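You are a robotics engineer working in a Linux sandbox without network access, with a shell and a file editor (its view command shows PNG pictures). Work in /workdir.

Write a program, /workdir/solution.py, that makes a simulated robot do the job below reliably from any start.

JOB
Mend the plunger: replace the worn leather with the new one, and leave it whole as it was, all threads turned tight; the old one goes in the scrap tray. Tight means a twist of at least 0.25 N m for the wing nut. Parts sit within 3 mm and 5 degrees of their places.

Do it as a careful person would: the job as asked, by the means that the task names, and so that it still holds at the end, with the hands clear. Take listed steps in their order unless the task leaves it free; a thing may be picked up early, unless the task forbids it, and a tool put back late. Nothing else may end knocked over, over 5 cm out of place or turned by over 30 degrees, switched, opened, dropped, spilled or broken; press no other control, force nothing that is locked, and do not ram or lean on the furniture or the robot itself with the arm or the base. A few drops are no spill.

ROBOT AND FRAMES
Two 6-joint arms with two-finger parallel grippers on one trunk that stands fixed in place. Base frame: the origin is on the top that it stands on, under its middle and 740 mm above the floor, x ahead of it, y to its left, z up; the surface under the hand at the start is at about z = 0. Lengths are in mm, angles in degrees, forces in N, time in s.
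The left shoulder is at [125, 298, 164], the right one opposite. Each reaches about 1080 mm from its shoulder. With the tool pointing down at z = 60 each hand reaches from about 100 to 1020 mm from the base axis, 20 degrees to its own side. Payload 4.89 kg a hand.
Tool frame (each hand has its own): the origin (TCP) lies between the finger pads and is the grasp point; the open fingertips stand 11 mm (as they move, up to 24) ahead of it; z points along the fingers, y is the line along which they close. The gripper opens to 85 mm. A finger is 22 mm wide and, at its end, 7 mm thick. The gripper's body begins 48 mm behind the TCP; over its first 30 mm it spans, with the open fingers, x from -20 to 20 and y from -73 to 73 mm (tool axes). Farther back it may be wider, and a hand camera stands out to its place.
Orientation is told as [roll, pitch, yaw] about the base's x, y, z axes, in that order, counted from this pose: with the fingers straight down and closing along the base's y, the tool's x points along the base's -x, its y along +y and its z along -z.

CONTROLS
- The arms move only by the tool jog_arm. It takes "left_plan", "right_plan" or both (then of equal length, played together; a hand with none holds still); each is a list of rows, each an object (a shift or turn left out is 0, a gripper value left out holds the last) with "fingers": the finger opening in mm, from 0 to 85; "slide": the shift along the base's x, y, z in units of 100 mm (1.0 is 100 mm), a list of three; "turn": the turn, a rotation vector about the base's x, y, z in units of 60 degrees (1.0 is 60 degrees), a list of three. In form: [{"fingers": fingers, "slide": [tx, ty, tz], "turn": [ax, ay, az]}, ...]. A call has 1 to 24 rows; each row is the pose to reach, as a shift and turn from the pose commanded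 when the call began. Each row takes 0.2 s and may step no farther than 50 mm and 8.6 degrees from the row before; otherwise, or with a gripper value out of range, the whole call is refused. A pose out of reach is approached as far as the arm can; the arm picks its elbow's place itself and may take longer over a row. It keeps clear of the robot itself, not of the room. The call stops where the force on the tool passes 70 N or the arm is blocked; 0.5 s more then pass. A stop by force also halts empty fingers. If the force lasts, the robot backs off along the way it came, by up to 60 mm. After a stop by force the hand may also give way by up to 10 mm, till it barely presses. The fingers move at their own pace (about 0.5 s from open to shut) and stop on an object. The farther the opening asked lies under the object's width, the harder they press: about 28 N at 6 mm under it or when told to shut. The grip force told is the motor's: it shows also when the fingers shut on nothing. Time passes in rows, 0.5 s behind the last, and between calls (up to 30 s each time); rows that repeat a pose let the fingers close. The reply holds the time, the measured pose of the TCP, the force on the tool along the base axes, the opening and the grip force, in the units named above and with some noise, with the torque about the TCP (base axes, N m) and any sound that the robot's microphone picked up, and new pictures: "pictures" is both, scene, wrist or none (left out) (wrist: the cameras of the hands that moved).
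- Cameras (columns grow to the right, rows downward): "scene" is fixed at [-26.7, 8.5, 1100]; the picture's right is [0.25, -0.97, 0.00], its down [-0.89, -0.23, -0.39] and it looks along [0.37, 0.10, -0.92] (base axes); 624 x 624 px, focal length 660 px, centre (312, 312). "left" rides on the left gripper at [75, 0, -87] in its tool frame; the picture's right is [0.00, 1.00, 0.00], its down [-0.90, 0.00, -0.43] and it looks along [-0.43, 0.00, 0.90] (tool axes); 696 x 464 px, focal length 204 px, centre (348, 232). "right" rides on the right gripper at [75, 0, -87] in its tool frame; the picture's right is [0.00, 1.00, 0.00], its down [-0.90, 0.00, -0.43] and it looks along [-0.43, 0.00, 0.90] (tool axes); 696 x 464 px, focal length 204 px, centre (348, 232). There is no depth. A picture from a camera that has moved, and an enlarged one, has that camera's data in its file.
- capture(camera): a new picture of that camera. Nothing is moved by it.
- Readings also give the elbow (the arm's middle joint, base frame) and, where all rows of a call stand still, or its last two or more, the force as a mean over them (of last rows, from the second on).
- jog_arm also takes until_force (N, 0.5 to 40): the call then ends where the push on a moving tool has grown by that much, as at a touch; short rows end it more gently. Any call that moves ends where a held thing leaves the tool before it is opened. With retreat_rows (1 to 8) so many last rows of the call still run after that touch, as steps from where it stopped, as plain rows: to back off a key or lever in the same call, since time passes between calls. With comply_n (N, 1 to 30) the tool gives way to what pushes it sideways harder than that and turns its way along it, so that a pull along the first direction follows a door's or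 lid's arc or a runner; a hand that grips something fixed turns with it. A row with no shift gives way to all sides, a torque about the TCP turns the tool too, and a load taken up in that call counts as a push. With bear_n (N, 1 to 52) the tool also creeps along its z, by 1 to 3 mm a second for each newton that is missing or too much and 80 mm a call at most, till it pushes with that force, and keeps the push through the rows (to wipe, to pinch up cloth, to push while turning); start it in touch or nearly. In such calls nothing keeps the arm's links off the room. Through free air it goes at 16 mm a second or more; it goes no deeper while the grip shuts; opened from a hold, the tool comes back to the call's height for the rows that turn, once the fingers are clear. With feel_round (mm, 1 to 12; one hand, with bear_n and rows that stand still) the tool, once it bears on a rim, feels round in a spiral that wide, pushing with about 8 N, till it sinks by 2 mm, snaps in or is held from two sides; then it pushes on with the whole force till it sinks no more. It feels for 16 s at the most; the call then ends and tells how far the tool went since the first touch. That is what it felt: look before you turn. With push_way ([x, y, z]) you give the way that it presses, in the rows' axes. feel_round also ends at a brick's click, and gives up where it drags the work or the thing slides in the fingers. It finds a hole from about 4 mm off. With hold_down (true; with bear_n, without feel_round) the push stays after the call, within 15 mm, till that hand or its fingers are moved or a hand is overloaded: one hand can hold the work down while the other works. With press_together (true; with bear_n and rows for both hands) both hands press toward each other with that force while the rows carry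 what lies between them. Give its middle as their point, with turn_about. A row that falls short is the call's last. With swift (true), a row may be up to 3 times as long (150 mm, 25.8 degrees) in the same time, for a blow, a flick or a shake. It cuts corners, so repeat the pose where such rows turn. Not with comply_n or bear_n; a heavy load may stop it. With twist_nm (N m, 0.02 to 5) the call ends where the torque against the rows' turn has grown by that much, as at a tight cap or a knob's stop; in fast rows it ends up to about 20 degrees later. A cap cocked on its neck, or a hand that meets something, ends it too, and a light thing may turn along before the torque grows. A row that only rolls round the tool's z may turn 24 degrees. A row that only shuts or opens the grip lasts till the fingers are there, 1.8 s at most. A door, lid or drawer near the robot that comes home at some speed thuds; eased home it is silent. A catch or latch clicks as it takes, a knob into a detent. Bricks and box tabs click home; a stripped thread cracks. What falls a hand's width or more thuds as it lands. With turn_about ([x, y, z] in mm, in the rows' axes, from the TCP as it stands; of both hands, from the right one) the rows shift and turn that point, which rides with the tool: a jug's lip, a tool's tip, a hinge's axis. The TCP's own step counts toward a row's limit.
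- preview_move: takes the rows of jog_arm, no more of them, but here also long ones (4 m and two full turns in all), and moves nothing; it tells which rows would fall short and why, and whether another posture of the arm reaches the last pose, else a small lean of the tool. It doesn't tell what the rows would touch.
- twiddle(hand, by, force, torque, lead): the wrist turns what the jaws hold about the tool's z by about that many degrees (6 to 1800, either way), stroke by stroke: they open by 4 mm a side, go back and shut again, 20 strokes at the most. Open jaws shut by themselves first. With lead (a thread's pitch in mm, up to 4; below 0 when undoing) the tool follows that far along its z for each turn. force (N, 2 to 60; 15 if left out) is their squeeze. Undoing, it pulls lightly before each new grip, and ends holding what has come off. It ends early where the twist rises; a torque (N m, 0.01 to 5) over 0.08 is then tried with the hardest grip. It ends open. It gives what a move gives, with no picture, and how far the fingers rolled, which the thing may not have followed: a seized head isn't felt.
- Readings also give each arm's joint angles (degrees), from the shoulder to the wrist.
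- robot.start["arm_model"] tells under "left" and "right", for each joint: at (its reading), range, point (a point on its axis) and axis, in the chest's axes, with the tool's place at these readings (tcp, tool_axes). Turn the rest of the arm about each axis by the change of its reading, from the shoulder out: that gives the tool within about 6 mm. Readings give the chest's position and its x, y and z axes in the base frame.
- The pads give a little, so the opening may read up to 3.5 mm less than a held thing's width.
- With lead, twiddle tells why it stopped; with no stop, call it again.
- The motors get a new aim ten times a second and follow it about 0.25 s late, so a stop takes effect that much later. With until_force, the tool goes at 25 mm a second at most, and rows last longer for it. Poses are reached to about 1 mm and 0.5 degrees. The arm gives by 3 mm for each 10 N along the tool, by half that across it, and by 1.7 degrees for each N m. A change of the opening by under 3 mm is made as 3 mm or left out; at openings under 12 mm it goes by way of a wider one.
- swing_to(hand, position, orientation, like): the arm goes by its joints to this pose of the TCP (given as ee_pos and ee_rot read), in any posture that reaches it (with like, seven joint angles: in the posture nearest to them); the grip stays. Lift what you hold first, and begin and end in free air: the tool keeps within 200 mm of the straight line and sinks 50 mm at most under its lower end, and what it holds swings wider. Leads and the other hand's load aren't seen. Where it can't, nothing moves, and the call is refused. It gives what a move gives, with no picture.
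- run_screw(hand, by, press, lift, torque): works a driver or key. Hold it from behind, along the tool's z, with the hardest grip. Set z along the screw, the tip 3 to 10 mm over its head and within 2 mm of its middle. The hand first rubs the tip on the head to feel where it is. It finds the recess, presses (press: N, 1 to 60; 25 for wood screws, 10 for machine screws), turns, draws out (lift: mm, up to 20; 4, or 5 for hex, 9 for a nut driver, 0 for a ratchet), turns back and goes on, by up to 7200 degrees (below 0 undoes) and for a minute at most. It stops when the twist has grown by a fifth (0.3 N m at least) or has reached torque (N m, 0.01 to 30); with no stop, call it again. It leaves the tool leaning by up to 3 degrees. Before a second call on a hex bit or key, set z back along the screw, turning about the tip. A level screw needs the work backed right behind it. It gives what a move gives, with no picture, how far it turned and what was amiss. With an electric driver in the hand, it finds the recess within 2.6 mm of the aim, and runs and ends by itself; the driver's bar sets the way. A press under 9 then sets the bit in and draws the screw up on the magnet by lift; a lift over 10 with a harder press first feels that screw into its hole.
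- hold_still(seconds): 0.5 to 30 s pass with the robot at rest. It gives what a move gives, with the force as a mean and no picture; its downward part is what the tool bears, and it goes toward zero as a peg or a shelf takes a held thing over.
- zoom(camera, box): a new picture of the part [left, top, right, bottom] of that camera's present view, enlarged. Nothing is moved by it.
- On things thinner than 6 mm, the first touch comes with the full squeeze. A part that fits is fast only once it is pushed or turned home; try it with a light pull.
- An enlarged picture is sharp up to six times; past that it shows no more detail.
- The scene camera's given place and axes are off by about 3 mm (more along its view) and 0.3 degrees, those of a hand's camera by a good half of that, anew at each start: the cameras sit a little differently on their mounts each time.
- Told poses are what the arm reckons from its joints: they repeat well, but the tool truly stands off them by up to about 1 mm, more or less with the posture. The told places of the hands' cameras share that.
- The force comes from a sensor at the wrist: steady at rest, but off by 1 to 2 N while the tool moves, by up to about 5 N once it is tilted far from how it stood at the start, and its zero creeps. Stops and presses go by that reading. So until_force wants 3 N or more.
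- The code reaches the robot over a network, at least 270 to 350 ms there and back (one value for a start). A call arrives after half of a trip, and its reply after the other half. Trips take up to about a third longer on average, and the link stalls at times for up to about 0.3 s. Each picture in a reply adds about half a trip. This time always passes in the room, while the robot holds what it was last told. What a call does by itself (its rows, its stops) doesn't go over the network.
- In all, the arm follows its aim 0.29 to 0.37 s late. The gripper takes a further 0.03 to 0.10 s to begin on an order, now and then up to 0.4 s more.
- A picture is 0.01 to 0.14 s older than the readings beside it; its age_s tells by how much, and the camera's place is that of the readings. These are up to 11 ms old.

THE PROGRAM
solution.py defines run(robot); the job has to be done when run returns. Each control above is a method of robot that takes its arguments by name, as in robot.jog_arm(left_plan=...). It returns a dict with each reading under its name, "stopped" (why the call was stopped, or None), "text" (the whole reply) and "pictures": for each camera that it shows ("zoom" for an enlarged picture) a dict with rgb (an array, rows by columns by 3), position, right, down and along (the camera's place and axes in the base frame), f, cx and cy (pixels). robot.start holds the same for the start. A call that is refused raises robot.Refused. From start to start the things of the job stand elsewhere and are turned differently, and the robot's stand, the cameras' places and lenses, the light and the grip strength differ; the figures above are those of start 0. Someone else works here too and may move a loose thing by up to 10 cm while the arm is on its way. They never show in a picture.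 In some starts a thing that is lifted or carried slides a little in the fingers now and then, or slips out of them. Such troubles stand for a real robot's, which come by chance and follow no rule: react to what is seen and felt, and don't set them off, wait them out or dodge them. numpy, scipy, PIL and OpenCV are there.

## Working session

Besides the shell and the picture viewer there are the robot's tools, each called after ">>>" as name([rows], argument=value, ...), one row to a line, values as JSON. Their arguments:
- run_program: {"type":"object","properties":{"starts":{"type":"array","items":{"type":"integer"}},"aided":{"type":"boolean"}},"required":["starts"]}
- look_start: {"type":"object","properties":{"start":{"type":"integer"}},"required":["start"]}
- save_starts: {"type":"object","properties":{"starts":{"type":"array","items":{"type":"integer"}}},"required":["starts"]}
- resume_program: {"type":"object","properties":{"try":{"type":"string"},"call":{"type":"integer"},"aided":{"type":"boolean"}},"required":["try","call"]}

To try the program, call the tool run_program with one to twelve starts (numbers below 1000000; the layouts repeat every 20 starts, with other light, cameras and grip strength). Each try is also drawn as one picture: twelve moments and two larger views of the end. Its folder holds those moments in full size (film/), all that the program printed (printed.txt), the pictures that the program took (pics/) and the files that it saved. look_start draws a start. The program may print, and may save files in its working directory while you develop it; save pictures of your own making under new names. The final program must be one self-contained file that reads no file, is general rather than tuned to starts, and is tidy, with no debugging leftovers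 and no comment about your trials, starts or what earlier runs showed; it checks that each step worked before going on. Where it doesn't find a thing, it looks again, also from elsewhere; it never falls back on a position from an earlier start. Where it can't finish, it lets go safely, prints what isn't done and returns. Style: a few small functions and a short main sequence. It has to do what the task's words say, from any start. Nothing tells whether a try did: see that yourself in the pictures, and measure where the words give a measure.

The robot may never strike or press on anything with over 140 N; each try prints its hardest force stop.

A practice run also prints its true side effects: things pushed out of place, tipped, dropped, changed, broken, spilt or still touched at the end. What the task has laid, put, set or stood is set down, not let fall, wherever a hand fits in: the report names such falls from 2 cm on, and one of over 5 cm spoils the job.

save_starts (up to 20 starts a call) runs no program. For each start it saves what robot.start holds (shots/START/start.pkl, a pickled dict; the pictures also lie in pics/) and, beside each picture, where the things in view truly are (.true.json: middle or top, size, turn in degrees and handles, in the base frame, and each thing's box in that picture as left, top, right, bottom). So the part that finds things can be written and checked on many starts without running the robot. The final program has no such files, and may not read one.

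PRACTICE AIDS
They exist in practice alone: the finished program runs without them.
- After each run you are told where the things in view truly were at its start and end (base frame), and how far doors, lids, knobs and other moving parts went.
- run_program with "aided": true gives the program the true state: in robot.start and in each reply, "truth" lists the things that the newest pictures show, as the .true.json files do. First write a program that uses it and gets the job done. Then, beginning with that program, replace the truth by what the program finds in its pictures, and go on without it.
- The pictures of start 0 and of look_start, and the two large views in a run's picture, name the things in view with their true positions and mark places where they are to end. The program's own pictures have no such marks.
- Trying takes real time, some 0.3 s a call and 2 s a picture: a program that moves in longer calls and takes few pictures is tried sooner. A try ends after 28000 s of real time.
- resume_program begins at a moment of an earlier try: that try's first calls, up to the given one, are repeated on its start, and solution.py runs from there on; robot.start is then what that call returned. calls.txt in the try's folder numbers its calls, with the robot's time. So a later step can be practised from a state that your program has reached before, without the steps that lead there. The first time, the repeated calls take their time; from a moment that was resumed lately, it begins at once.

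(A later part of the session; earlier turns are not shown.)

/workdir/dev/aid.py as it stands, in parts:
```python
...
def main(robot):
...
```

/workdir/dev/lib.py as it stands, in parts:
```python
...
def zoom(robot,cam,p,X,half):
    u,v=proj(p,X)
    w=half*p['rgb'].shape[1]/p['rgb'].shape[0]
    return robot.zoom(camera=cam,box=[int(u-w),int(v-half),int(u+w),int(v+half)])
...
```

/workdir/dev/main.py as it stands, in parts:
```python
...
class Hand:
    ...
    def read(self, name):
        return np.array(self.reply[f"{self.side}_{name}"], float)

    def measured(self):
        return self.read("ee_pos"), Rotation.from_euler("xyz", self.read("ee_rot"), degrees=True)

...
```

>>> run_program(starts=[2,13,6,11,12,14], aided=true)

```text
start 2: the program crashed; ended at 15 s after 7 calls; force stops 0; side effects: none; picture: runs/020_start2/film.png
truly, at the start (base frame, mm): new leather middle [321.0, -54.0, 9.0], turned 50.0 degrees; follower plate middle [205.0, 0.0, 119.0], turned -90.0 degrees; wing nut middle [205.0, 0.0, 138.0], turned -90.0 degrees; worn leather middle [205.0, 0.0, 103.0], turned -90.0 degrees; scrap top [185.0, 240.0, 4.0], turned -90.0 degrees; leaflet middle [540.0, -28.0, 133.0], turned -77.0 degrees; scrap tray middle [185.0, 240.0, 14.0], turned -90.0 degrees
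truly, at the end (base frame, mm): new leather middle [321.0, -54.0, 9.0], turned 50.0 degrees; follower plate middle [205.0, 0.0, 119.0], turned -90.0 degrees; wing nut middle [205.0, 0.0, 138.0], turned -90.0 degrees; worn leather middle [205.0, 0.0, 103.0], turned -90.0 degrees; scrap top [185.0, 240.0, 4.0], turned -90.0 degrees; leaflet middle [540.0, -28.0, 133.0], turned -77.0 degrees
Traceback (most recent call last):
  File "solution.py", line 700, in run
    def run(robot): _run(_Spy(robot))
                    ~~~~^^^^^^^^^^^^^
  File "solution.py", line 651, in run
    trouble = job.persist(*step)
  File "solution.py", line 697, in _persist
    return _per(s, step, *things)
  File "solution.py", line 630, in persist
    return step(*things)
  File "solution.py", line 540, in survey
    guess, seen = self.find(PLUNGER, PLUNGER.seat), []
                  ~~~~~~~~~^^^^^^^^^^^^^^^^^^^^^^^
  File "solution.py", line 348, in find
    for guess in self.hand.look(pose_at(tile, z), 190).candidates(thing, pose_at(tile, z)):
                 ~~~~~~~~~~~~~~^^^^^^^^^^^^^^^^^^^^^^^
  File "solution.py", line 304, in look
    self.reply = self.robot.zoom(camera=self.side, box=[int(edge) for edge in (*middle - half, *middle + half)])
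                 ~~~~~~~~~~~~~~~^^^^^^^^^^^^^^^^^^^^^^^^^^^^^^^^^^^^^^^^^^^^^^^^^^^^^^^^^^^^^^^^^^^^^^^^^^^^^^^^
  File "solution.py", line 679, in call
    _T.clear(); _T.update({a['name']: a for a in r.get('truth', [])}); _LOG.append(dict(call=_N[0], truth=dict(_T), rot=r['right_ee_rot'], pos=r['right_ee_pos'], gap=r['right_finger_gap']))
                                                                                                                        ~^^^^^^^^^^^^^^^^
KeyError: 'right_ee_rot'

start 13: the program crashed; ended at 17 s after 8 calls; force stops 0; side effects: none; picture: runs/020_start13/film.png
truly, at the start (base frame, mm): new leather middle [144.0, -223.0, 9.0], turned 84.0 degrees; follower plate middle [155.0, 0.0, 119.0], turned -90.0 degrees; wing nut middle [155.0, 0.0, 138.0], turned -90.0 degrees; worn leather middle [155.0, 0.0, 103.0], turned -90.0 degrees; scrap top [135.0, 240.0, 4.0], turned -90.0 degrees; leaflet middle [418.0, 123.0, 133.0], turned -71.0 degrees; grease tin middle [590.0, -480.0, 25.0], turned -90.0 degrees
truly, at the end (base frame, mm): new leather middle [144.0, -223.0, 9.0], turned 84.0 degrees; follower plate middle [155.0, 0.0, 119.0], turned -90.0 degrees; wing nut middle [155.0, 0.0, 138.0], turned -90.0 degrees; worn leather middle [155.0, 0.0, 103.0], turned -90.0 degrees; scrap top [135.0, 240.0, 4.0], turned -90.0 degrees; leaflet middle [418.0, 123.0, 133.0], turned -71.0 degrees
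Traceback (most recent call last):
  File "solution.py", line 700, in run
    def run(robot): _run(_Spy(robot))
                    ~~~~^^^^^^^^^^^^^
  File "solution.py", line 651, in run
    trouble = job.persist(*step)
  File "solution.py", line 697, in _persist
    return _per(s, step, *things)
  File "solution.py", line 630, in persist
    return step(*things)
  File "solution.py", line 540, in survey
    guess, seen = self.find(PLUNGER, PLUNGER.seat), []
                  ~~~~~~~~~^^^^^^^^^^^^^^^^^^^^^^^
  File "solution.py", line 348, in find
    for guess in self.hand.look(pose_at(tile, z), 190).candidates(thing, pose_at(tile, z)):
                 ~~~~~~~~~~~~~~^^^^^^^^^^^^^^^^^^^^^^^
  File "solution.py", line 304, in look
    self.reply = self.robot.zoom(camera=self.side, box=[int(edge) for edge in (*middle - half, *middle + half)])
                 ~~~~~~~~~~~~~~~^^^^^^^^^^^^^^^^^^^^^^^^^^^^^^^^^^^^^^^^^^^^^^^^^^^^^^^^^^^^^^^^^^^^^^^^^^^^^^^^
  File "solution.py", line 679, in call
    _T.clear(); _T.update({a['name']: a for a in r.get('truth', [])}); _LOG.append(dict(call=_N[0], truth=dict(_T), rot=r['right_ee_rot'], pos=r['right_ee_pos'], gap=r['right_finger_gap']))
                                                                                                                        ~^^^^^^^^^^^^^^^^
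KeyError: 'right_ee_rot'

start 6: the program crashed; ended at 18 s after 7 calls; force stops 0; side effects: none; picture: runs/020_start6/film.png
truly, at the start (base frame, mm): new leather middle [97.0, -191.0, 9.0], turned -126.0 degrees; follower plate middle [205.0, -100.0, 119.0], turned -90.0 degrees; wing nut middle [205.0, -100.0, 138.0], turned -90.0 degrees; worn leather middle [205.0, -100.0, 103.0], turned -90.0 degrees; scrap top [185.0, 140.0, 4.0], turned -90.0 degrees; leaflet middle [447.0, 11.0, 133.0], turned -98.0 degrees; grease tin middle [640.0, -580.0, 25.0], turned -90.0 degrees
truly, at the end (base frame, mm): new leather middle [97.0, -191.0, 9.0], turned -126.0 degrees; follower plate middle [205.0, -100.0, 119.0], turned -90.0 degrees; wing nut middle [205.0, -100.0, 138.0], turned -90.0 degrees; worn leather middle [205.0, -100.0, 103.0], turned -90.0 degrees; scrap top [185.0, 140.0, 4.0], turned -90.0 degrees; leaflet middle [447.0, 11.0, 133.0], turned -98.0 degrees; scrap tray middle [185.0, 140.0, 14.0], turned -90.0 degrees
Traceback (most recent call last):
  File "solution.py", line 700, in run
    def run(robot): _run(_Spy(robot))
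                    ~~~~^^^^^^^^^^^^^
  File "solution.py", line 651, in run
    trouble = job.persist(*step)
  File "solution.py", line 697, in _persist
    return _per(s, step, *things)
  File "solution.py", line 630, in persist
    return step(*things)
  File "solution.py", line 540, in survey
    guess, seen = self.find(PLUNGER, PLUNGER.seat), []
                  ~~~~~~~~~^^^^^^^^^^^^^^^^^^^^^^^
  File "solution.py", line 348, in find
    for guess in self.hand.look(pose_at(tile, z), 190).candidates(thing, pose_at(tile, z)):
                 ~~~~~~~~~~~~~~^^^^^^^^^^^^^^^^^^^^^^^
  File "solution.py", line 304, in look
    self.reply = self.robot.zoom(camera=self.side, box=[int(edge) for edge in (*middle - half, *middle + half)])
                 ~~~~~~~~~~~~~~~^^^^^^^^^^^^^^^^^^^^^^^^^^^^^^^^^^^^^^^^^^^^^^^^^^^^^^^^^^^^^^^^^^^^^^^^^^^^^^^^
  File "solution.py", line 679, in call
    _T.clear(); _T.update({a['name']: a for a in r.get('truth', [])}); _LOG.append(dict(call=_N[0], truth=dict(_T), rot=r['right_ee_rot'], pos=r['right_ee_pos'], gap=r['right_finger_gap']))
                                                                                                                        ~^^^^^^^^^^^^^^^^
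KeyError: 'right_ee_rot'

start 11: the program crashed; ended at 17 s after 7 calls; force stops 0; side effects: none; picture: runs/020_start11/film.png
truly, at the start (base frame, mm): new leather middle [226.0, -227.0, 9.0], turned -35.0 degrees; follower plate middle [305.0, -100.0, 119.0], turned -90.0 degrees; wing nut middle [305.0, -100.0, 138.0], turned -90.0 degrees; worn leather middle [305.0, -100.0, 103.0], turned -90.0 degrees; scrap top [285.0, 140.0, 4.0], turned -90.0 degrees; leaflet middle [526.0, -76.0, 133.0], turned -87.0 degrees
truly, at the end (base frame, mm): new leather middle [226.0, -227.0, 9.0], turned -35.0 degrees; follower plate middle [305.0, -100.0, 119.0], turned -90.0 degrees; wing nut middle [305.0, -100.0, 138.0], turned -90.0 degrees; worn leather middle [305.0, -100.0, 103.0], turned -90.0 degrees; scrap top [285.0, 140.0, 4.0], turned -90.0 degrees; leaflet middle [526.0, -76.0, 133.0], turned -87.0 degrees; scrap tray middle [285.0, 140.0, 14.0], turned -90.0 degrees
Traceback (most recent call last):
  File "solution.py", line 700, in run
    def run(robot): _run(_Spy(robot))
                    ~~~~^^^^^^^^^^^^^
  File "solution.py", line 651, in run
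    trouble = job.persist(*step)
  File "solution.py", line 697, in _persist
    return _per(s, step, *things)
  File "solution.py", line 630, in persist
    return step(*things)
  File "solution.py", line 540, in survey
    guess, seen = self.find(PLUNGER, PLUNGER.seat), []
                  ~~~~~~~~~^^^^^^^^^^^^^^^^^^^^^^^
  File "solution.py", line 348, in find
    for guess in self.hand.look(pose_at(tile, z), 190).candidates(thing, pose_at(tile, z)):
                 ~~~~~~~~~~~~~~^^^^^^^^^^^^^^^^^^^^^^^
  File "solution.py", line 304, in look
    self.reply = self.robot.zoom(camera=self.side, box=[int(edge) for edge in (*middle - half, *middle + half)])
                 ~~~~~~~~~~~~~~~^^^^^^^^^^^^^^^^^^^^^^^^^^^^^^^^^^^^^^^^^^^^^^^^^^^^^^^^^^^^^^^^^^^^^^^^^^^^^^^^
  File "solution.py", line 679, in call
    _T.clear(); _T.update({a['name']: a for a in r.get('truth', [])}); _LOG.append(dict(call=_N[0], truth=dict(_T), rot=r['right_ee_rot'], pos=r['right_ee_pos'], gap=r['right_finger_gap']))
                                                                                                                        ~^^^^^^^^^^^^^^^^
KeyError: 'right_ee_rot'

start 12: the program crashed; ended at 14 s after 6 calls; force stops 0; side effects: none; picture: runs/020_start12/film.png
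truly, at the start (base frame, mm): new leather middle [313.0, -206.0, 9.0], turned -174.0 degrees; follower plate middle [305.0, 0.0, 119.0], turned -90.0 degrees; wing nut middle [305.0, 0.0, 138.0], turned -90.0 degrees; worn leather middle [305.0, 0.0, 103.0], turned -90.0 degrees; scrap top [285.0, 240.0, 4.0], turned -90.0 degrees; leaflet middle [537.0, -111.0, 133.0], turned -78.0 degrees
truly, at the end (base frame, mm): new leather middle [313.0, -206.0, 9.0], turned -174.0 degrees; follower plate middle [305.0, 0.0, 119.0], turned -90.0 degrees; wing nut middle [305.0, 0.0, 138.0], turned -90.0 degrees; worn leather middle [305.0, 0.0, 103.0], turned -90.0 degrees; scrap top [285.0, 240.0, 4.0], turned -90.0 degrees; leaflet middle [537.0, -111.0, 133.0], turned -78.0 degrees; scrap tray middle [285.0, 240.0, 14.0], turned -90.0 degrees
Traceback (most recent call last):
  File "solution.py", line 700, in run
    def run(robot): _run(_Spy(robot))
                    ~~~~^^^^^^^^^^^^^
  File "solution.py", line 651, in run
    trouble = job.persist(*step)
  File "solution.py", line 697, in _persist
    return _per(s, step, *things)
  File "solution.py", line 630, in persist
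    return step(*things)
  File "solution.py", line 540, in survey
    guess, seen = self.find(PLUNGER, PLUNGER.seat), []
                  ~~~~~~~~~^^^^^^^^^^^^^^^^^^^^^^^
  File "solution.py", line 348, in find
    for guess in self.hand.look(pose_at(tile, z), 190).candidates(thing, pose_at(tile, z)):
                 ~~~~~~~~~~~~~~^^^^^^^^^^^^^^^^^^^^^^^
  File "solution.py", line 304, in look
    self.reply = self.robot.zoom(camera=self.side, box=[int(edge) for edge in (*middle - half, *middle + half)])
                 ~~~~~~~~~~~~~~~^^^^^^^^^^^^^^^^^^^^^^^^^^^^^^^^^^^^^^^^^^^^^^^^^^^^^^^^^^^^^^^^^^^^^^^^^^^^^^^^
  File "solution.py", line 679, in call
    _T.clear(); _T.update({a['name']: a for a in r.get('truth', [])}); _LOG.append(dict(call=_N[0], truth=dict(_T), rot=r['right_ee_rot'], pos=r['right_ee_pos'], gap=r['right_finger_gap']))
                                                                                                                        ~^^^^^^^^^^^^^^^^
KeyError: 'right_ee_rot'

start 14: the program crashed; ended at 16 s after 7 calls; force stops 0; side effects: none; picture: runs/020_start14/film.png
truly, at the start (base frame, mm): new leather middle [222.0, -186.0, 9.0], turned -121.0 degrees; follower plate middle [305.0, -100.0, 119.0], turned -90.0 degrees; wing nut middle [305.0, -100.0, 138.0], turned -90.0 degrees; worn leather middle [305.0, -100.0, 103.0], turned -90.0 degrees; scrap top [285.0, 140.0, 4.0], turned -90.0 degrees; leaflet middle [563.0, -186.0, 133.0], turned -73.0 degrees; scrap tray middle [285.0, 140.0, 14.0], turned -90.0 degrees
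truly, at the end (base frame, mm): new leather middle [222.0, -186.0, 9.0], turned -121.0 degrees; follower plate middle [305.0, -100.0, 119.0], turned -90.0 degrees; wing nut middle [305.0, -100.0, 138.0], turned -90.0 degrees; worn leather middle [305.0, -100.0, 103.0], turned -90.0 degrees; scrap top [285.0, 140.0, 4.0], turned -90.0 degrees; scrap tray middle [285.0, 140.0, 14.0], turned -90.0 degrees; leaflet middle [563.0, -186.0, 133.0], turned -73.0 degrees
Traceback (most recent call last):
  File "solution.py", line 700, in run
    def run(robot): _run(_Spy(robot))
                    ~~~~^^^^^^^^^^^^^
  File "solution.py", line 651, in run
    trouble = job.persist(*step)
  File "solution.py", line 697, in _persist
    return _per(s, step, *things)
  File "solution.py", line 630, in persist
    return step(*things)
  File "solution.py", line 540, in survey
    guess, seen = self.find(PLUNGER, PLUNGER.seat), []
                  ~~~~~~~~~^^^^^^^^^^^^^^^^^^^^^^^
  File "solution.py", line 348, in find
    for guess in self.hand.look(pose_at(tile, z), 190).candidates(thing, pose_at(tile, z)):
                 ~~~~~~~~~~~~~~^^^^^^^^^^^^^^^^^^^^^^^
  File "solution.py", line 304, in look
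    self.reply = self.robot.zoom(camera=self.side, box=[int(edge) for edge in (*middle - half, *middle + half)])
                 ~~~~~~~~~~~~~~~^^^^^^^^^^^^^^^^^^^^^^^^^^^^^^^^^^^^^^^^^^^^^^^^^^^^^^^^^^^^^^^^^^^^^^^^^^^^^^^^
  File "solution.py", line 679, in call
    _T.clear(); _T.update({a['name']: a for a in r.get('truth', [])}); _LOG.append(dict(call=_N[0], truth=dict(_T), rot=r['right_ee_rot'], pos=r['right_ee_pos'], gap=r['right_finger_gap']))
                                                                                                                        ~^^^^^^^^^^^^^^^^
KeyError: 'right_ee_rot'
```

```bash
cd /workdir; cat dev/main.py; echo ------; cat dev/dbg.py; cat dev/mk.sh
```

```text
"""Mend the plunger.

The right hand unscrews the wing nut, lifts off the follower plate and lays the worn leather in the
scrap tray; then it puts on the new leather, the plate and the nut, and turns the nut tight.
Things are found by fitting their outlines to the pictures of the hand's camera. Each step begins
with a look, so that after a setback it can simply be begun again.

A pose is [x, y, z, yaw, lean] in mm and degrees. A thing's pose is that of the middle of its underside.
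"""
from collections import namedtuple
from contextlib import suppress
from itertools import product

import cv2
import numpy as np
from scipy.spatial import cKDTree
from scipy.spatial.transform import Rotation

UP = np.array([0.0, 0.0, 1.0])
FINGERS_DOWN = np.diag([-1.0, 1.0, -1.0])
HOVER, CLEAR, HIGH = 146, 170, 310      # heights: just over the stud, over the plunger, over the leaflet
TRAY_FLOOR = 4
PITCH = 1.5
TIGHT = 0.45                            # N m, well over the 0.25 that is asked
TRIES = 6
PARKING_PATH = [(380, 690, 420, 27, 0), (170, 825, 420, 62, 0), (-97, 809, 420, 100, 0)]
TILES = [np.array(tile, float) for tile in product((230, 490, -30), (0, -340, 340))]
HAND_BULK = np.array([(x, y, 80) for x in (-20, 20) for y in (-73, -35, 0, 35, 73)]
                     + [(x, y, 110) for x in (-100, -60) for y in (-25, 25)], float)


class Setback(Exception):
    """A step did not work this time."""


def turn(pose):
    return Rotation.from_euler("ZY", np.asarray(pose)[..., 3:], degrees=True)


def pose_at(place, z, yaw=0.0, lean=0.0):
    return np.array([place[0], place[1], z, yaw, lean], float)


def above(pose, height):
    return pose + [0, 0, height, 0, 0]


def wrap(angle, least):
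    """The angle, give or take half turns, between least and least + 180."""
    return (angle - least) % 180 + least


def grid(reach, step):
    """All offsets within plus and minus reach, a step apart."""
    axes = [np.arange(-n, n + 1) * s for n, s in zip(np.ceil(np.divide(reach, step)), step)]
    return np.stack(np.meshgrid(*axes, indexing="ij"), -1).reshape(-1, len(axes))


# ------------------------------------------------------------------ the things

def ring(radius, z, wall=False):
    """Samples of a round edge: point, tangent, and the normal of the face on which the edge shows."""
    angle = np.radians(np.arange(0, 360, 10))
    out = np.stack([np.cos(angle), np.sin(angle), 0 * angle], 1)
    return np.stack([radius * out + z * UP, np.cross(UP, out), out if wall else UP + 0 * out], 1)


def outline(corners, normal, count):
    """Samples, as for a ring, of the straight edges through these corners."""
    corners = np.array(corners, float)
    return np.array([[a + (b - a) * (k + 0.5) / count, (b - a) / np.linalg.norm(b - a), normal]
                     for a, b in zip(corners, corners[1:]) for k in range(count)])


def wings():
    profile = [(11, 4), (18.5, 6), (23, 17.5), (23.2, 23.1), (14.6, 23.6), (8.9, 13.2)]
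    edges = []
    for face, side in product((-1, 1), repeat=2):
        corners = [(1.85 * face, side * r, z) for r, z in profile]
        edges += [outline(corners[:4], (face, 0, 0), 4), outline(corners[3:], UP, 5)]
    return np.vstack(edges)


def raised(edges, z):
    return edges + [z * UP, 0 * UP, 0 * UP]


CUP = np.vstack([ring(29, 0, True), ring(27.5, 15.5), ring(5.7, 17.2)])
DISC = np.vstack([ring(23.5, 2.9), ring(12.5, 5.1, True), ring(12.5, 15), ring(6.7, 15)])
HUB = np.vstack([ring(10.5, 0, True), ring(9, 12), ring(5.9, 12)])
RIM = outline([(55, 65, 28), (-55, 65, 28), (-55, -65, 28), (55, -65, 28), (55, 65, 28)], UP, 20)
STACK = np.vstack([raised(CUP[:72], -17), DISC[:72], raised(HUB, 15)])

# face: radius and height of a circle that shows the colour; seat: the thing's height on the plunger;
# depth: how far under the TCP its underside is held; opening, squeeze: of the fingers, to take it
Thing = namedtuple("Thing", "name edges colour face radius seat depth opening squeeze", defaults=[0] * 4)
NUT = Thing("wing nut", np.vstack([HUB, wings()]), "grey", (7.5, 12), 23.5, 126, 31, 60, 38)
PLATE = Thing("follower plate", DISC, "brass", (19, 4), 23.5, 111, 29.5, 40, 15)
WORN = Thing("worn leather", CUP, "black", (25.5, 16), 29, 94, 23, 72, 48)
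NEW = Thing("new leather", CUP, "tan", (25.5, 16), 29, 94, 25, 74, 52)
PLUNGER = Thing("plunger", STACK, "brass", (19, 4), 23.5, 111)
TRAY = Thing("scrap tray", RIM, "red", (45, 10), 55)

# lowest and highest hue, saturation and brightness (the table's is 1)
COLOURS = {"grey": ((0, 0, 0.45), (360, 0.3, 9)), "black": ((0, 0, 0), (360, 0.6, 0.7)),
           "brass": ((34, 0.4, 0.3), (60, 1, 9)), "tan": ((17, 0.4, 0.3), (36, 1, 9)),
           "red": ((-20, 0.4, 0.3), (14, 1, 9))}


# ------------------------------------------------------------------ seeing

class View:
    """A picture of the hand's camera, made ready for fitting outlines to it."""

    def __init__(self, picture, eye, grey):
        self.eye = eye
        self.axes = np.array([picture[key] for key in ("right", "down", "along")])
        self.f, self.centre = picture["f"], np.array([picture["cx"], picture["cy"]]) - 0.5
        rgb = (picture["rgb"] / grey).astype(np.float32)
        self.hsv = cv2.cvtColor(cv2.GaussianBlur(rgb, (0, 0), 1.5), cv2.COLOR_RGB2HSV)
        smooth = cv2.GaussianBlur(np.sqrt(rgb), (0, 0), 1)
        gx, gy = cv2.Sobel(smooth, -1, 1, 0), cv2.Sobel(smooth, -1, 0, 1)
        self.contrast = (gx * gx + gy * gy).sum(2)
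        scale = cv2.GaussianBlur(self.contrast, (0, 0), 2.5) + 0.5 * self.contrast + 0.006
        self.edges = np.dstack([(gy * gy - gx * gx).sum(2), (-2 * gx * gy).sum(2)]) / scale[..., None]

    def pixels(self, points):
        seen = (points - self.eye) @ self.axes.T
        return (self.centre + self.f * seen[..., :2] / np.maximum(seen[..., 2:], 1)).astype(np.float32)

    def shows(self, mask, points):
        """Whether each point lies in the picture and on the mask."""
        at = np.clip(np.round(self.pixels(points)).astype(int) + 1, 0, np.add(mask.shape[::-1], 1))
        return np.pad(mask, 1)[at[..., 1], at[..., 0]]

    def coloured(self, colour):
        low, high = np.array(COLOURS[colour])
        hsv = np.dstack([(self.hsv[..., 0] - low[0]) % 360 + low[0], self.hsv[..., 1:]])
        return ((hsv >= low) & (hsv <= high)).all(2)

    def colour_share(self, thing, poses):
        """How much of the thing's top has its colour, for each pose."""
        points = ring(*thing.face)[::3, 0] @ turn(poses).inv().as_matrix() + poses[:, None, :3]
        return self.shows(self.coloured(thing.colour), points).mean(1)

    def match(self, edges, poses, blur):
        """How well the picture's edges, blurred by so many mm, follow these edges, for each pose."""
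        pixels_per_mm = self.f / np.linalg.norm(poses[:, :3].mean(0) - self.eye)
        image = cv2.GaussianBlur(self.edges, (0, 0), max(blur * pixels_per_mm, 0.1))
        scores = []
        for chunk in np.array_split(poses, len(poses) // 1000 + 1):
            points, tangents, normals = edges.swapaxes(0, 1)[:, None] @ turn(chunk).inv().as_matrix()
            points += chunk[:, None, :3]
            facing = ((self.eye - points) * normals).sum(2) > 0
            at = self.pixels(points)
            dx, dy = np.moveaxis(self.pixels(points + 0.5 * tangents) - at, 2, 0)
            found = cv2.remap(image, at, None, cv2.INTER_LINEAR)
            along = (found[..., 0] * (dx * dx - dy * dy) + found[..., 1] * 2 * dx * dy) / (dx * dx + dy * dy + 1e-6)
            scores.append((along * facing).sum(1) / np.maximum(facing.sum(1), 1))
        return np.concatenate(scores)

    def fit(self, thing, guess, reach):
        """The best pose within reach of the guess (along the guess's own axes), and its score."""
        step = np.array([1, 1, 1, 5, 5]) * thing.radius / 20
        offsets = grid(reach, step)
        for _ in range(6):
            poses = guess + np.hstack([turn(guess * [0, 0, 0, 1, 0]).apply(offsets[:, :3]), offsets[:, 3:]])
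            scores = self.match(thing.edges, poses, step[0] / 2)
            step = step / 2
            offsets = offsets[np.argsort(-scores)[:8], None] + grid(np.sign(reach) * step, step)
            offsets = np.unique(offsets.reshape(-1, 5).round(4), axis=0)
        return poses[scores.argmax()], scores.max()

    def locate(self, thing, guess, reach, least=0.4):
        """The thing's pose near the guess, or None if it isn't there."""
        pose, score = self.fit(thing, guess, reach)
        mirrors = thing is NUT
        return pose if score >= least and (mirrors or self.colour_share(thing, pose[None])[0] >= 0.3) else None

    def candidates(self, thing, centre):
        """The three likeliest poses of the thing in a wide area around the centre."""
        step = thing.radius / 11
        poses = centre + grid((170, 240, 0, 0, 0), (step, step, 1, 1, 1))
        share = self.colour_share(thing, poses)
        poses, share = poses[share >= 0.5], share[share >= 0.5]
        found = []
        if len(poses):
            scores = self.match(HUB if thing is NUT else thing.edges, poses, step / 2) + 0.2 * share
            while len(found) < 3 and scores.max() > 0.2:
                found.append(poses[scores.argmax()])
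                scores[np.linalg.norm(poses - found[-1], axis=1) < thing.radius] = 0
        return found

    def room(self, points):
        """The distance from each point on the table to the nearest place that isn't seen to be bare."""
        bare = self.coloured("grey") & (cv2.dilate(self.contrast, np.ones((3, 3))) < 0.2)
        table = points.mean(0) * [1, 1, 0] + grid((200, 200, 0), (2, 2, 1))
        return cKDTree(table[~self.shows(bare, table), :2]).query(points[:, :2])[0]


# ------------------------------------------------------------------ moving

class Hand:
    """An arm with its camera. Moves take its working point, the underside of what it holds, to a pose."""

    def __init__(self, robot, side):
        self.robot, self.side, self.reply = robot, side, robot.start
        self.place, self.facing = self.measured()           # the TCP, as commanded
        self.offset, self.tilt = -30 * UP, 0.0              # the working point, in the hand's axes
        self.load = None
        self.camera, self.grey = robot.start["pictures"][side], None
        self.mount = self.facing.inv().apply(self.camera["position"] - self.place)
        self.camera_axes = self.facing.inv().apply([self.camera[key] for key in ("right", "down", "along")])

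    def read(self, name):
        return np.array(self.reply[f"{self.side}_{name}"], float)

    def measured(self):
        return self.read("ee_pos"), Rotation.from_euler("xyz", self.read("ee_rot"), degrees=True)

    @property
    def pose(self):
        yaw, lean, _ = self.facing.as_euler("ZYX", degrees=True)
        return np.array([*self.place + self.facing.apply(self.offset), (yaw + 135) % 360 - 135, lean + self.tilt])

    def prepare(self, thing, lean=0.0):
        """Sets the working point to where the thing's underside will be in a grip with this lean."""
        leaning = turn([0, 0, 0, 0, lean])
        pads = thing.depth - 14 + 0.1 * abs(lean)
        self.offset, self.tilt = -14 * UP - leaning.inv().apply(pads * UP), -lean

    def plan(self, poses):
        """The rows that lead through these poses, and the TCP's place and rotation in the last."""
        facings = turn(poses - [0, 0, 0, 0, self.tilt])
        places = poses[:, :3] - facings.apply(self.offset)
        turns = (facings * self.facing.inv()).as_rotvec(degrees=True)
        rows = [{"slide": (s / 100).tolist(), "turn": (t / 60).tolist()} for s, t in zip(places - self.place, turns)]
        return {f"{self.side}_plan": rows}, (places[-1], facings[-1])

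    def reaches(self, pose):
        rows, _ = self.plan(np.array([above(pose, CLEAR), pose]))
        return "every row is in reach" in self.robot.preview_move(**rows)["text"]

    def jog(self, poses, **guard):
        """Runs through the poses and keeps track of the commanded pose. False if the guard stopped it."""
        rows, (place, facing) = self.plan(poses)
        self.reply = self.robot.jog_arm(**rows, **guard)
        stopped = self.reply["stopped"] or ""
        short = "out of reach" in self.reply["text"]
        if "row's line" in stopped:
            way = place - self.place
            place = self.place + way * (way @ (self.read("ee_pos") - self.place)) / (way @ way)
        elif stopped or short or "bear_n" in guard:
            place, facing = self.measured()
        self.place, self.facing = place, facing
        if "left the tool" in stopped:
            raise Setback("a part slipped out of the fingers")
        if stopped and not guard or short and np.linalg.norm(self.pose - poses[-1]) > 8:
            raise Setback(f"the {self.side} arm did not get where it was sent")
        return not stopped

    def move(self, goal, step=40, degrees=8, **guard):
        """Goes straight to the pose, by so many mm and degrees a row. False if the guard stopped it."""
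        way = goal - self.pose
        count = int(np.ceil(max(np.linalg.norm(way[:3]) / step, np.linalg.norm(way[3:]) / degrees, 1)))
        path = np.vstack([np.linspace(self.pose, goal, count + 1)[1:], goal])
        if not all(self.jog(poses, **guard) for poses in np.array_split(path, (len(path) + 23) // 24)):
            return False
        place, facing = self.measured()
        astray = max(np.linalg.norm(place - self.place), np.degrees((facing * self.facing.inv()).magnitude()))
        if not guard and 0.9 < astray < 8 and np.linalg.norm(self.read("ft_force")) < 3:
            self.place, self.facing = place, facing
            self.jog(np.array([goal, goal]))
        return True

    def travel(self, goal):
        """Goes to the pose: if that lies elsewhere on the table, then up, across and down."""
        if np.linalg.norm(goal[:2] - self.pose[:2]) > 12 or abs(goal[3] - self.pose[3]) > 20:
            level = max(self.pose[2], goal[2], CLEAR)
            if level > self.pose[2] + 5:
                self.move(above(self.pose, level - self.pose[2]), 25)
            self.move(above(goal, level - goal[2]))
        if np.abs(goal - self.pose).max() > 0.3:
            self.move(goal, 20)

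    def grip(self, opening):
        self.reply = self.robot.jog_arm(**{f"{self.side}_plan": [{"fingers": float(opening)}] * 2})
        return self.read("finger_gap")

    def let_go(self, opening):
        self.grip(opening)
        self.load, self.offset, self.tilt = None, -30 * UP, 0.0

    def holds(self):
        return self.load is not None and self.read("gripper_force") > 2

    def look(self, pose, radius):
        """An enlarged picture that shows about that radius around the pose."""
        place, facing = self.measured()
        ray = self.camera_axes @ (facing.inv().apply(pose[:3] + 10 * UP - place) - self.mount)
        scale, size = self.camera["f"] / max(ray[2], 1), np.array(self.camera["rgb"].shape[1::-1])
< truncated lines 303-367 >
...on the plunger, or None if it isn't there."""
        self.hand.travel(pose_at(self.axis, 158))
        guess = pose_at(self.axis, thing.seat + 5)
        reach = (0, 0, 7, 90, 0) if thing is NUT else (1, 1, 7, 0, 0)
        return self.hand.look(guess, 48).locate(thing, guess, reach, least=0.33)

    def free_spot(self):
        """A place on the bare table, within reach and clear of the plunger."""
        for wish in ((20, 125), (20, -135), (0, 260), (0, -220)):
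            wish = pose_at(self.axis + wish, 0)
            self.vantage(wish)
            spots = wish + grid((90, 40, 0, 0, 0), (5, 5, 1, 1, 1))
            spots = spots[np.abs(spots[:, 1] - self.axis[1]) >= 115]
            room = self.hand.look(wish, 170).room(spots[:, :3])
            best = np.argmax(np.minimum(room, 52) - 0.05 * np.linalg.norm(spots - wish, axis=1))
            if room[best] >= 42 and self.hand.reaches(spots[best]):
                return spots[best]
        raise Setback("there is no free place on the table")

    def grasps(self, thing, pose):
        """The ways (yaw, lean) to grip a part on the table, those with room for the hand first."""
        yaws = range(-90, 151, 30) if thing is not NUT else {wrap(pose[3], least) for least in (-110, -30)}
        ways = np.array(list(product(yaws, (0, 15, 25, 35))), float)
        facings = turn(np.pad(ways, ((0, 0), (3, 0))))
        view = self.hand.look(pose, 120)
        room = np.min([view.room(pose[:3] + facings.apply([0, side * (thing.opening / 2 + 14), 0])) for side in (-1, 1)], 0)
        bulk = HAND_BULK @ facings.inv().as_matrix() + pose[:3]
        clearance = np.linalg.norm(bulk[..., :2] - self.axis, axis=2).min(1)
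        cost = np.maximum(10 - room, 0) + np.maximum(42 - clearance, 0) + np.abs(ways[:, 0]) / 60 + ways[:, 1] / 3
        return ways[np.argsort(cost)]

    def grasp(self, thing, pose):
        """Lowers the open fingers around the part and closes them."""
        self.hand.grip(thing.opening)
        self.hand.travel(above(pose, 32))
        if not self.hand.move(pose, 4, until_force=10):
            raise Setback(f"something is in the way of the fingers at the {thing.name}")
        self.hand.grip(thing.squeeze)

    def lift(self, thing):
        self.hand.load = thing
        self.hand.move(above(self.hand.pose, 32), 5)
        self.hand.travel(pose_at(self.hand.pose, CLEAR, *self.hand.pose[3:]))
        self.hand.check_load()

    def pick_up(self, thing):
        """Finds a part on the table and lifts it."""
        hand = self.hand
        pose = self.find(thing)
        hand.grip(thing.opening)
        for yaw, lean in self.grasps(thing, pose):
            hand.prepare(thing, lean)
            if hand.reaches(pose_at(pose, 0, yaw)):
                break
        else:
            raise Setback(f"the {thing.name} is out of reach")
        hand.travel(pose_at(pose, 36, yaw))
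        pose = self.confirm(thing, pose, 4)
        if thing is NUT:
            yaw = wrap(pose[3], yaw - 90)
        self.grasp(thing, pose_at(pose, TRAY_FLOOR if pose[2] > 2.5 else 0, yaw))
        self.lift(thing)

    def set_down(self, spot):
        """Lowers the load till it touches, lets go, and sees that it lies there."""
        hand, thing = self.hand, self.hand.load
        hand.travel(above(spot, 36))
        hand.move(above(spot, -8), 2, until_force=3)
        if hand.pose[2] > spot[2] + 5:
            raise Setback(f"something is in the way under the {thing.name}")
        hand.let_go(thing.opening)
        hand.move(above(spot, 60), 15)
        self.confirm(thing, spot)

    def half_turns(self, nut, end):
        """Turns the nut by its wing tips, toward the yaw 180 (off) or 0 (on), till it resists.

        Yields after each stroke, with the nut still in the grip.
        """
        hand = self.hand
        hand.prepare(NUT)
        hand.grip(NUT.opening)
        z, yaw = nut[2], wrap(nut[3], 0)
        hand.move(pose_at(self.axis, 158, yaw))
        for _ in range(18):
            hand.move(pose_at(self.axis, z, yaw), 10, 20)
            z += PITCH * (end - yaw) / 360
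            if hand.grip(NUT.squeeze) < 44 or not hand.move(pose_at(self.axis, z + (end > 0), end), degrees=10, twist_nm=0.13):
                break
            yield
            hand.grip(NUT.opening)
            yaw = 180 - end
        hand.let_go(NUT.opening)

    def grip_hub(self, nut, least_yaw):
        """Grips the nut across its hub, so that the fingers' edges can bear on the wings."""
        hand = self.hand
        hand.grip(NUT.opening)
        yaw = wrap(nut[3] + 90, least_yaw)
        hand.move(pose_at(self.axis, 158, yaw))
        hand.move(pose_at(self.axis, nut[2] - 2, yaw), 10)
        hand.grip(8)

    def unscrew(self, nut):
        """Takes the nut off the stud."""
        hand = self.hand
        self.grip_hub(nut, -80)
        hand.move(hand.pose + [0, 0, 0.3, 90, 0])
        hand.let_go(NUT.opening)
        hand.move(above(hand.pose, 34), 15)
        for _ in self.half_turns(self.confirm(NUT, nut, 3), 180):
            if hand.move(above(hand.pose, 7), 1, until_force=5):
                return
        raise Setback("the wing nut did not come off")

    def free_plate(self):
        """Raises the gripped plate a little; if the worn leather clings to it, twists it loose on the plunger."""
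        hand, seated = self.hand, self.hand.pose
        for press in (5, 8, 12, None):
            hand.move(above(seated, 9), 3)
            guess = pose_at(self.axis, WORN.seat + 4)
            leather = hand.look(guess, 48).locate(WORN, guess, (0, 0, 7, 0, 0), least=0.25)
            if leather is None or leather[2] < guess[2]:
                return
            hand.move(seated, 3)
            if press:
                for twist in (0, 15, -15, 0):
                    hand.move(seated + [0, 0, -press, twist, 0], 2, 4)
        raise Setback("the worn leather clings to the follower plate")

    def take(self, thing):
        """Takes the part into the hand, from the plunger or from the table."""
        pose = self.on_stud(thing)
        if pose is None:
            return self.pick_up(thing)
        if thing is NUT:
            self.unscrew(pose)
        else:
            self.hand.prepare(thing)
            self.grasp(thing, pose)
            if thing is PLATE:
                self.free_plate()
        self.last_seen[thing.name] = pose
        self.lift(thing)

    def lower_onto_stud(self, yaw, force):
        hand = self.hand
        hand.travel(pose_at(self.axis, CLEAR, yaw))
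        for _ in range(2):
            hand.check_load()
            hand.move(pose_at(self.axis, HOVER, yaw), 10)
        hand.move(pose_at(self.axis, hand.load.seat - 5, yaw), 1.5, until_force=force)

    def catch_thread(self):
        """Gives the nut half a turn under a light push; True if it then holds against a pull."""
        hand = self.hand
        hand.move(pose_at(self.axis, hand.pose[2], hand.pose[3] - 168), bear_n=5, push_way=[0, 0, -1])
        resting = hand.pose
        if hand.move(above(resting, 8), 1, until_force=9):
            return False
        hand.move(resting)
        return True

    # The steps

    def clear_left_arm(self):
        left = Hand(self.robot, "left")
        for pose in PARKING_PATH:
            left.move(np.array(pose, float))

    def survey(self):
        """Finds the plunger's axis; two opposite views of it also tell how the camera sits on its mount."""
        hand = self.hand
        hand.grip(NUT.opening)
        guess, seen = self.find(PLUNGER, PLUNGER.seat), []
        for yaw in (180, 0):
            hand.travel(pose_at(guess, 158, yaw))
            seen.append(self.confirm(PLUNGER, guess, 5))
        middle = np.mean(seen, axis=0)
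        self.axis = middle[:2]
        hand.mount += [*self.axis - seen[1][:2], PLUNGER.seat - middle[2]]

    def lay_aside(self, thing):
        self.take(thing)
        self.set_down(self.free_spot())

    def scrap(self, thing):
        self.take(thing)
        tray = self.find(TRAY)
        self.hand.travel(pose_at(tray[:2] + [30, 0], 70))
        self.set_down(pose_at(self.confirm(TRAY, tray), TRAY_FLOOR))

    def put_on(self, thing):
        """Puts the part on the plunger: a leather or the plate down on its seat, the nut into the thread."""
        hand = self.hand
        pose = self.on_stud(thing)
        if pose is not None and (thing is NUT or pose[2] < thing.seat + 2):
            return
        self.take(thing)
        for force in (4, 6, 9):
            self.lower_onto_stud(180 if thing is NUT else hand.pose[3], force)
            if self.catch_thread() if thing is NUT else hand.pose[2] < thing.seat + 3:
                break
        else:
            raise Setback(f"the {thing.name} does not go onto the stud")
        hand.let_go(thing.opening)
        pose = self.on_stud(thing)
        if pose is None or thing is not NUT and pose[2] > thing.seat + 2:
            raise Setback(f"the {thing.name} does not sit on the plunger")

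    def run_down(self):
        """Turns the nut down the thread till it meets the plate."""
        self.put_on(NUT)
        before = self.on_stud(NUT)
        for _ in self.half_turns(before, 0):
            pass
        after = self.on_stud(NUT)
        if after is None or after[2] > NUT.seat + 1.5:
            if after is not None and after[2] > before[2] - 0.5:
                self.take(NUT)
            raise Setback("the wing nut did not run down the thread")

    def tighten(self):
        hand = self.hand
        nut = self.on_stud(NUT)
        if nut is None:
            raise Setback("the wing nut is not on the plunger")
        self.grip_hub(nut, 15)
        hand.move(hand.pose - [0, 0, 0, 70, 0], degrees=2.5, twist_nm=0.2)
        for _ in range(25):
            twist = hand.read("torque")[2]
            if twist >= TIGHT:
                hand.move(hand.pose + [0, 0, 0, 2, 0])
                return hand.let_go(NUT.opening)
            hand.move(hand.pose - [0, 0, 0, np.clip(6 * (TIGHT - twist), 0.8, 2), 0])
        raise Setback("the wing nut did not come tight")

    def check_plunger(self):
        for thing in (NEW, PLATE, NUT):
            pose = self.on_stud(thing)
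            if pose is None or abs(pose[2] - thing.seat) > 2.5:
                raise Setback(f"the {thing.name} is not in its place")

    def check_tray(self):
        if np.linalg.norm(self.find(WORN, TRAY_FLOOR)[:2] - self.find(TRAY)[:2]) > 35:
            self.scrap(WORN)

    def recover(self):
        """Ends with an empty hand, well over the table; what it still carries is set down first."""
        hand = self.hand
        with suppress(Setback, self.robot.Refused):
            if hand.holds():
                self.set_down(self.free_spot())
        with suppress(Setback, self.robot.Refused):
            if hand.holds():
                hand.move(above(hand.pose, -8 - hand.pose[2]), 4, until_force=3)
        with suppress(Setback, self.robot.Refused):
            hand.let_go(min(hand.read("finger_gap") + 14, 85))
            hand.travel(above(hand.pose, max(CLEAR - hand.pose[2], 0)))

    def persist(self, step, *things):
        """Tries a step till it has worked. Returns None then, else what went wrong last."""
        for _ in range(TRIES):
            try:
                return step(*things)
            except (Setback, self.robot.Refused) as setback:
                trouble = setback
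                self.recover()
        return trouble


def run(robot):
    job = Job(robot)
    steps = [("clear the left arm away", job.clear_left_arm),
             ("find the plunger", job.survey),
             ("take off the wing nut", job.lay_aside, NUT),
             ("take off the follower plate", job.lay_aside, PLATE),
             ("put the worn leather in the scrap tray", job.scrap, WORN),
             ("put on the new leather", job.put_on, NEW),
             ("put on the follower plate", job.put_on, PLATE),
             ("screw on the wing nut", job.run_down),
             ("turn the wing nut tight", job.tighten),
             ("check the plunger", job.check_plunger),
             ("check the scrap tray", job.check_tray)]
    for done, (_, *step) in enumerate(steps):
        trouble = job.persist(*step)
        if trouble:
            print(f"Stopped, as {trouble}. Not done: " + "; ".join(what for what, *_ in steps[done:]) + ".")
            return
    print("The plunger is mended.")
------


# ======================= development only
import json as _json, time as _time
np.set_printoptions(precision=1, suppress=True, linewidth=220)
_T = {}; _LOG = []; _N = [0]
def _w(*a):
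    with open('trace.txt', 'a') as f: print(*a, file=f)
class _Spy:
    def __init__(s, r): s.r = r; s.start = r.start; s.Refused = r.Refused
    def __getattr__(s, k):
        def call(**kw):
            _N[0] += 1
            try: r = getattr(s.r, k)(**kw)
            except s.r.Refused as e: _w(_N[0], 'REFUSED', k, str(e)[:200]); print('REFUSED', str(e)[:150]); raise
            if k == 'jog_arm':
                h = 'right' if 'right_plan' in kw else 'left'; rows = kw[h + '_plan']
                o = {a: b for a, b in kw.items() if 'plan' not in a}
                if 'fingers' in rows[0]: o['f'] = rows[0]['fingers']
                ex = [l[:90] for l in r['text'].split('\n') if not l.startswith(('time', 'left_', 'right_', 'chest', 'right joints', 'left joints', 'head'))]
                _w(f"{_N[0]} t={r['time']} n={len(rows)} {o or ''} p={r[h+'_ee_pos']} r={r[h+'_ee_rot']} F={r[h+'_ft_force']} Tz={r[h+'_torque'][2]} gap={r[h+'_finger_gap']} g={r[h+'_gripper_force']}".replace(', ', ','), *ex)
                s.last = r
            if k == 'zoom':
                _T.clear(); _T.update({a['name']: a for a in r.get('truth', [])}); _LOG.append(dict(call=_N[0], truth=dict(_T), rot=r['right_ee_rot'], pos=r['right_ee_pos'], gap=r['right_finger_gap']))
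                _json.dump(_LOG, open('log.json', 'w'))
            if k == 'preview_move': _w(_N[0], 'preview', r['text'][:100].replace('\n', ' '))
            return r
        return call
_fit = View.fit
def _fitw(s, thing, guess, reach):
    p, sc = _fit(s, thing, guess, reach)
    t = _T.get('follower plate' if thing.name == 'plunger' else thing.name)
    _w(f"{_N[0]} pic{len(_LOG)} SEE {thing.name} {'HELD ' if reach[4] else ''}{p} s={sc:.2f} c={s.colour_share(thing, p[None])[0]:.2f}", *(['true', t.get('centre'), t.get('yaw'), 'tilt', t.get('tilt')] if t else []))
    return p, sc
View.fit = _fitw
_init = Setback.__init__
def _sinit(s, m): _init(s, m); _w('SETBACK', m); print('setback', _N[0], m)
Setback.__init__ = _sinit
_per = Job.persist
def _persist(s, step, *things):
    _w('STEP', step.__name__, *[t.name for t in things], 'axis', s.axis, 'mount', s.hand.mount, 'grey', s.hand.grey)
    return _per(s, step, *things)
Job.persist = _persist
_run = run
def run(robot): _run(_Spy(robot))
#!/bin/sh
cat /workdir/dev/main.py /workdir/dev/dbg.py $1 > /workdir/solution.py
```

```bash
cd /workdir; sed -n 296,372p dev/main.py; cat dev/tr.sh; ls runs
```

```text
    def look(self, pose, radius):
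        """An enlarged picture that shows about that radius around the pose."""
        place, facing = self.measured()
        ray = self.camera_axes @ (facing.inv().apply(pose[:3] + 10 * UP - place) - self.mount)
        scale, size = self.camera["f"] / max(ray[2], 1), np.array(self.camera["rgb"].shape[1::-1])
        half = np.round(np.clip(2 * scale * radius / size[1], 1 / 6, 1) * size / 2)
        middle = np.clip(np.round(size / 2 + scale * ray[:2]), half, size - half)
        self.reply = self.robot.zoom(camera=self.side, box=[int(edge) for edge in (*middle - half, *middle + half)])
        picture, (place, facing) = self.reply["pictures"]["zoom"], self.measured()
        if self.grey is None:
            self.grey = np.median(picture["rgb"].reshape(-1, 3), axis=0)
        return View(picture, place + facing.apply(self.mount), self.grey)

    def inspect(self, thing, guess, height=0):
        """The pose of a thing that lies near the guess, or None."""
        spread = 0.25 * thing.radius
        reach = (spread, spread, height, 90 if thing in (NUT, TRAY) else 0, 0)
        return self.look(guess, 1.7 * thing.radius + 8).locate(thing, guess, reach)

    def check_load(self):
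        """Sees how the load sits in the fingers, and sets the working point by it."""
        thing = self.load
        squash = min(1.0, (self.read("finger_gap") + 0.5) / 58) if thing is NEW else 1.0
        shape = thing._replace(edges=thing.edges * [1, squash, 1])
        seen, score = self.look(self.pose, 48).fit(shape, self.pose, (7, 1, 7, 0, 18))
        if score < 0.3 or not self.holds():
            raise Setback(f"the {thing.name} is not in the fingers as it should be")
        place, facing = self.measured()
        self.offset = facing.inv().apply(seen[:3] - place)
        askew = seen[4] - self.pose[4]
        self.tilt += askew if abs(askew) > 3 else 0


# ------------------------------------------------------------------ the job

class Job:
    def __init__(self, robot):
        self.robot, self.hand = robot, Hand(robot, "right")
        self.axis = None        # of the plunger
        self.last_seen = {}

    def vantage(self, place):
        """Takes the camera high over the place, as near as the arm easily gets."""
        self.hand.travel(pose_at(np.clip(place[:2] + [75, 0], (240, -200), (430, 240)), HIGH))

    def find(self, thing, z=0):
        """Searches the table for the thing, from where it was last seen outward; two viewpoints must agree."""
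        last = self.last_seen.get(thing.name, TILES[0])[:2]
        tiles = [last] + sorted((t for t in TILES if np.linalg.norm(t - last) > 30), key=lambda t: np.linalg.norm(t - last))
        for aside, tile in product(((0, -50), (60, 90)), tiles):
            self.vantage(tile + aside)
            for guess in self.hand.look(pose_at(tile, z), 190).candidates(thing, pose_at(tile, z)):
                pose = self.hand.inspect(thing, guess)
                if pose is not None:
                    self.vantage(pose)
                    pose = self.hand.inspect(thing, pose)
                if pose is not None:
                    self.last_seen[thing.name] = pose
                    return pose
        raise Setback(f"the {thing.name} is nowhere to be seen")

    def confirm(self, thing, guess, height=0):
        pose = self.hand.inspect(thing, guess, height)
        if pose is None:
            raise Setback(f"the {thing.name} is not where it should be")
        self.last_seen[thing.name] = pose
        return pose

    def on_stud(self, thing):
        """The part's pose on the plunger, or None if it isn't there."""
        self.hand.travel(pose_at(self.axis, 158))
        guess = pose_at(self.axis, thing.seat + 5)
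        reach = (0, 0, 7, 90, 0) if thing is NUT else (1, 1, 7, 0, 0)
        return self.hand.look(guess, 48).locate(thing, guess, reach, least=0.33)

    def free_spot(self):
#!/bin/sh
# tr.sh run from to
awk -v a=$2 -v b=$3 '{ if ($1+0>0) n=$1+0; if (n>=a && n<=b) print }' /workdir/runs/$1/trace.txt | sed 's/stopped in row/STOP/; s/(right hand): //; s/the force on the tool changed.*/force/; s/the torque grew.*/torque/; s/the commanded pose.*//' | cut -c1-${4:-170}
002_start15
002_start4
003_start15
004_start15
005_start15
006_start15
007_start15
008_start15
009_start5
010_start15
011_start17
011_start33
012_start0
012_start5
013_start1
013_start2
013_start3
013_start4
013_start5
013_start6
013_start7
013_start8
014_start1
014_start10
014_start2
014_start4
014_start5
014_start6
014_start8
014_start9
015_start2
016_start2
017_start2
018_start10
019_start13
019_start19
019_start2
020_start11
020_start12
020_start13
020_start14
020_start2
020_start6
```

```bash
cd /workdir; python3 - <<'E'
s=open('dev/main.py').read()
old='''        self.reply = self.robot.zoom(camera=self.side, box=[int(edge) for edge in (*middle - half, *middle + half)])
        picture, (place, facing) = self.reply["pictures"]["zoom"], self.measured()
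'''
new='''        box = [int(edge) for edge in (*middle - half, *middle + half)]
        picture = self.robot.zoom(camera=self.side, box=box)["pictures"]["zoom"]
'''
assert old in s
open('dev/main.py','w').write(s.replace(old,new))
d=open('dev/dbg.py').read()
old="_LOG.append(dict(call=_N[0], truth=dict(_T), rot=r['right_ee_rot'], pos=r['right_ee_pos'], gap=r['right_finger_gap']))"
new="q = s.__dict__.get('last', s.start); _LOG.append(dict(call=_N[0], truth=dict(_T), rot=q['right_ee_rot'], pos=q['right_ee_pos'], gap=q['right_finger_gap']))"
assert old in d
open('dev/dbg.py','w').write(d.replace(old,new))
E
dev/mk.sh; python3 -c "import ast;ast.parse(open('solution.py').read())"
```

```text
(no output)
```

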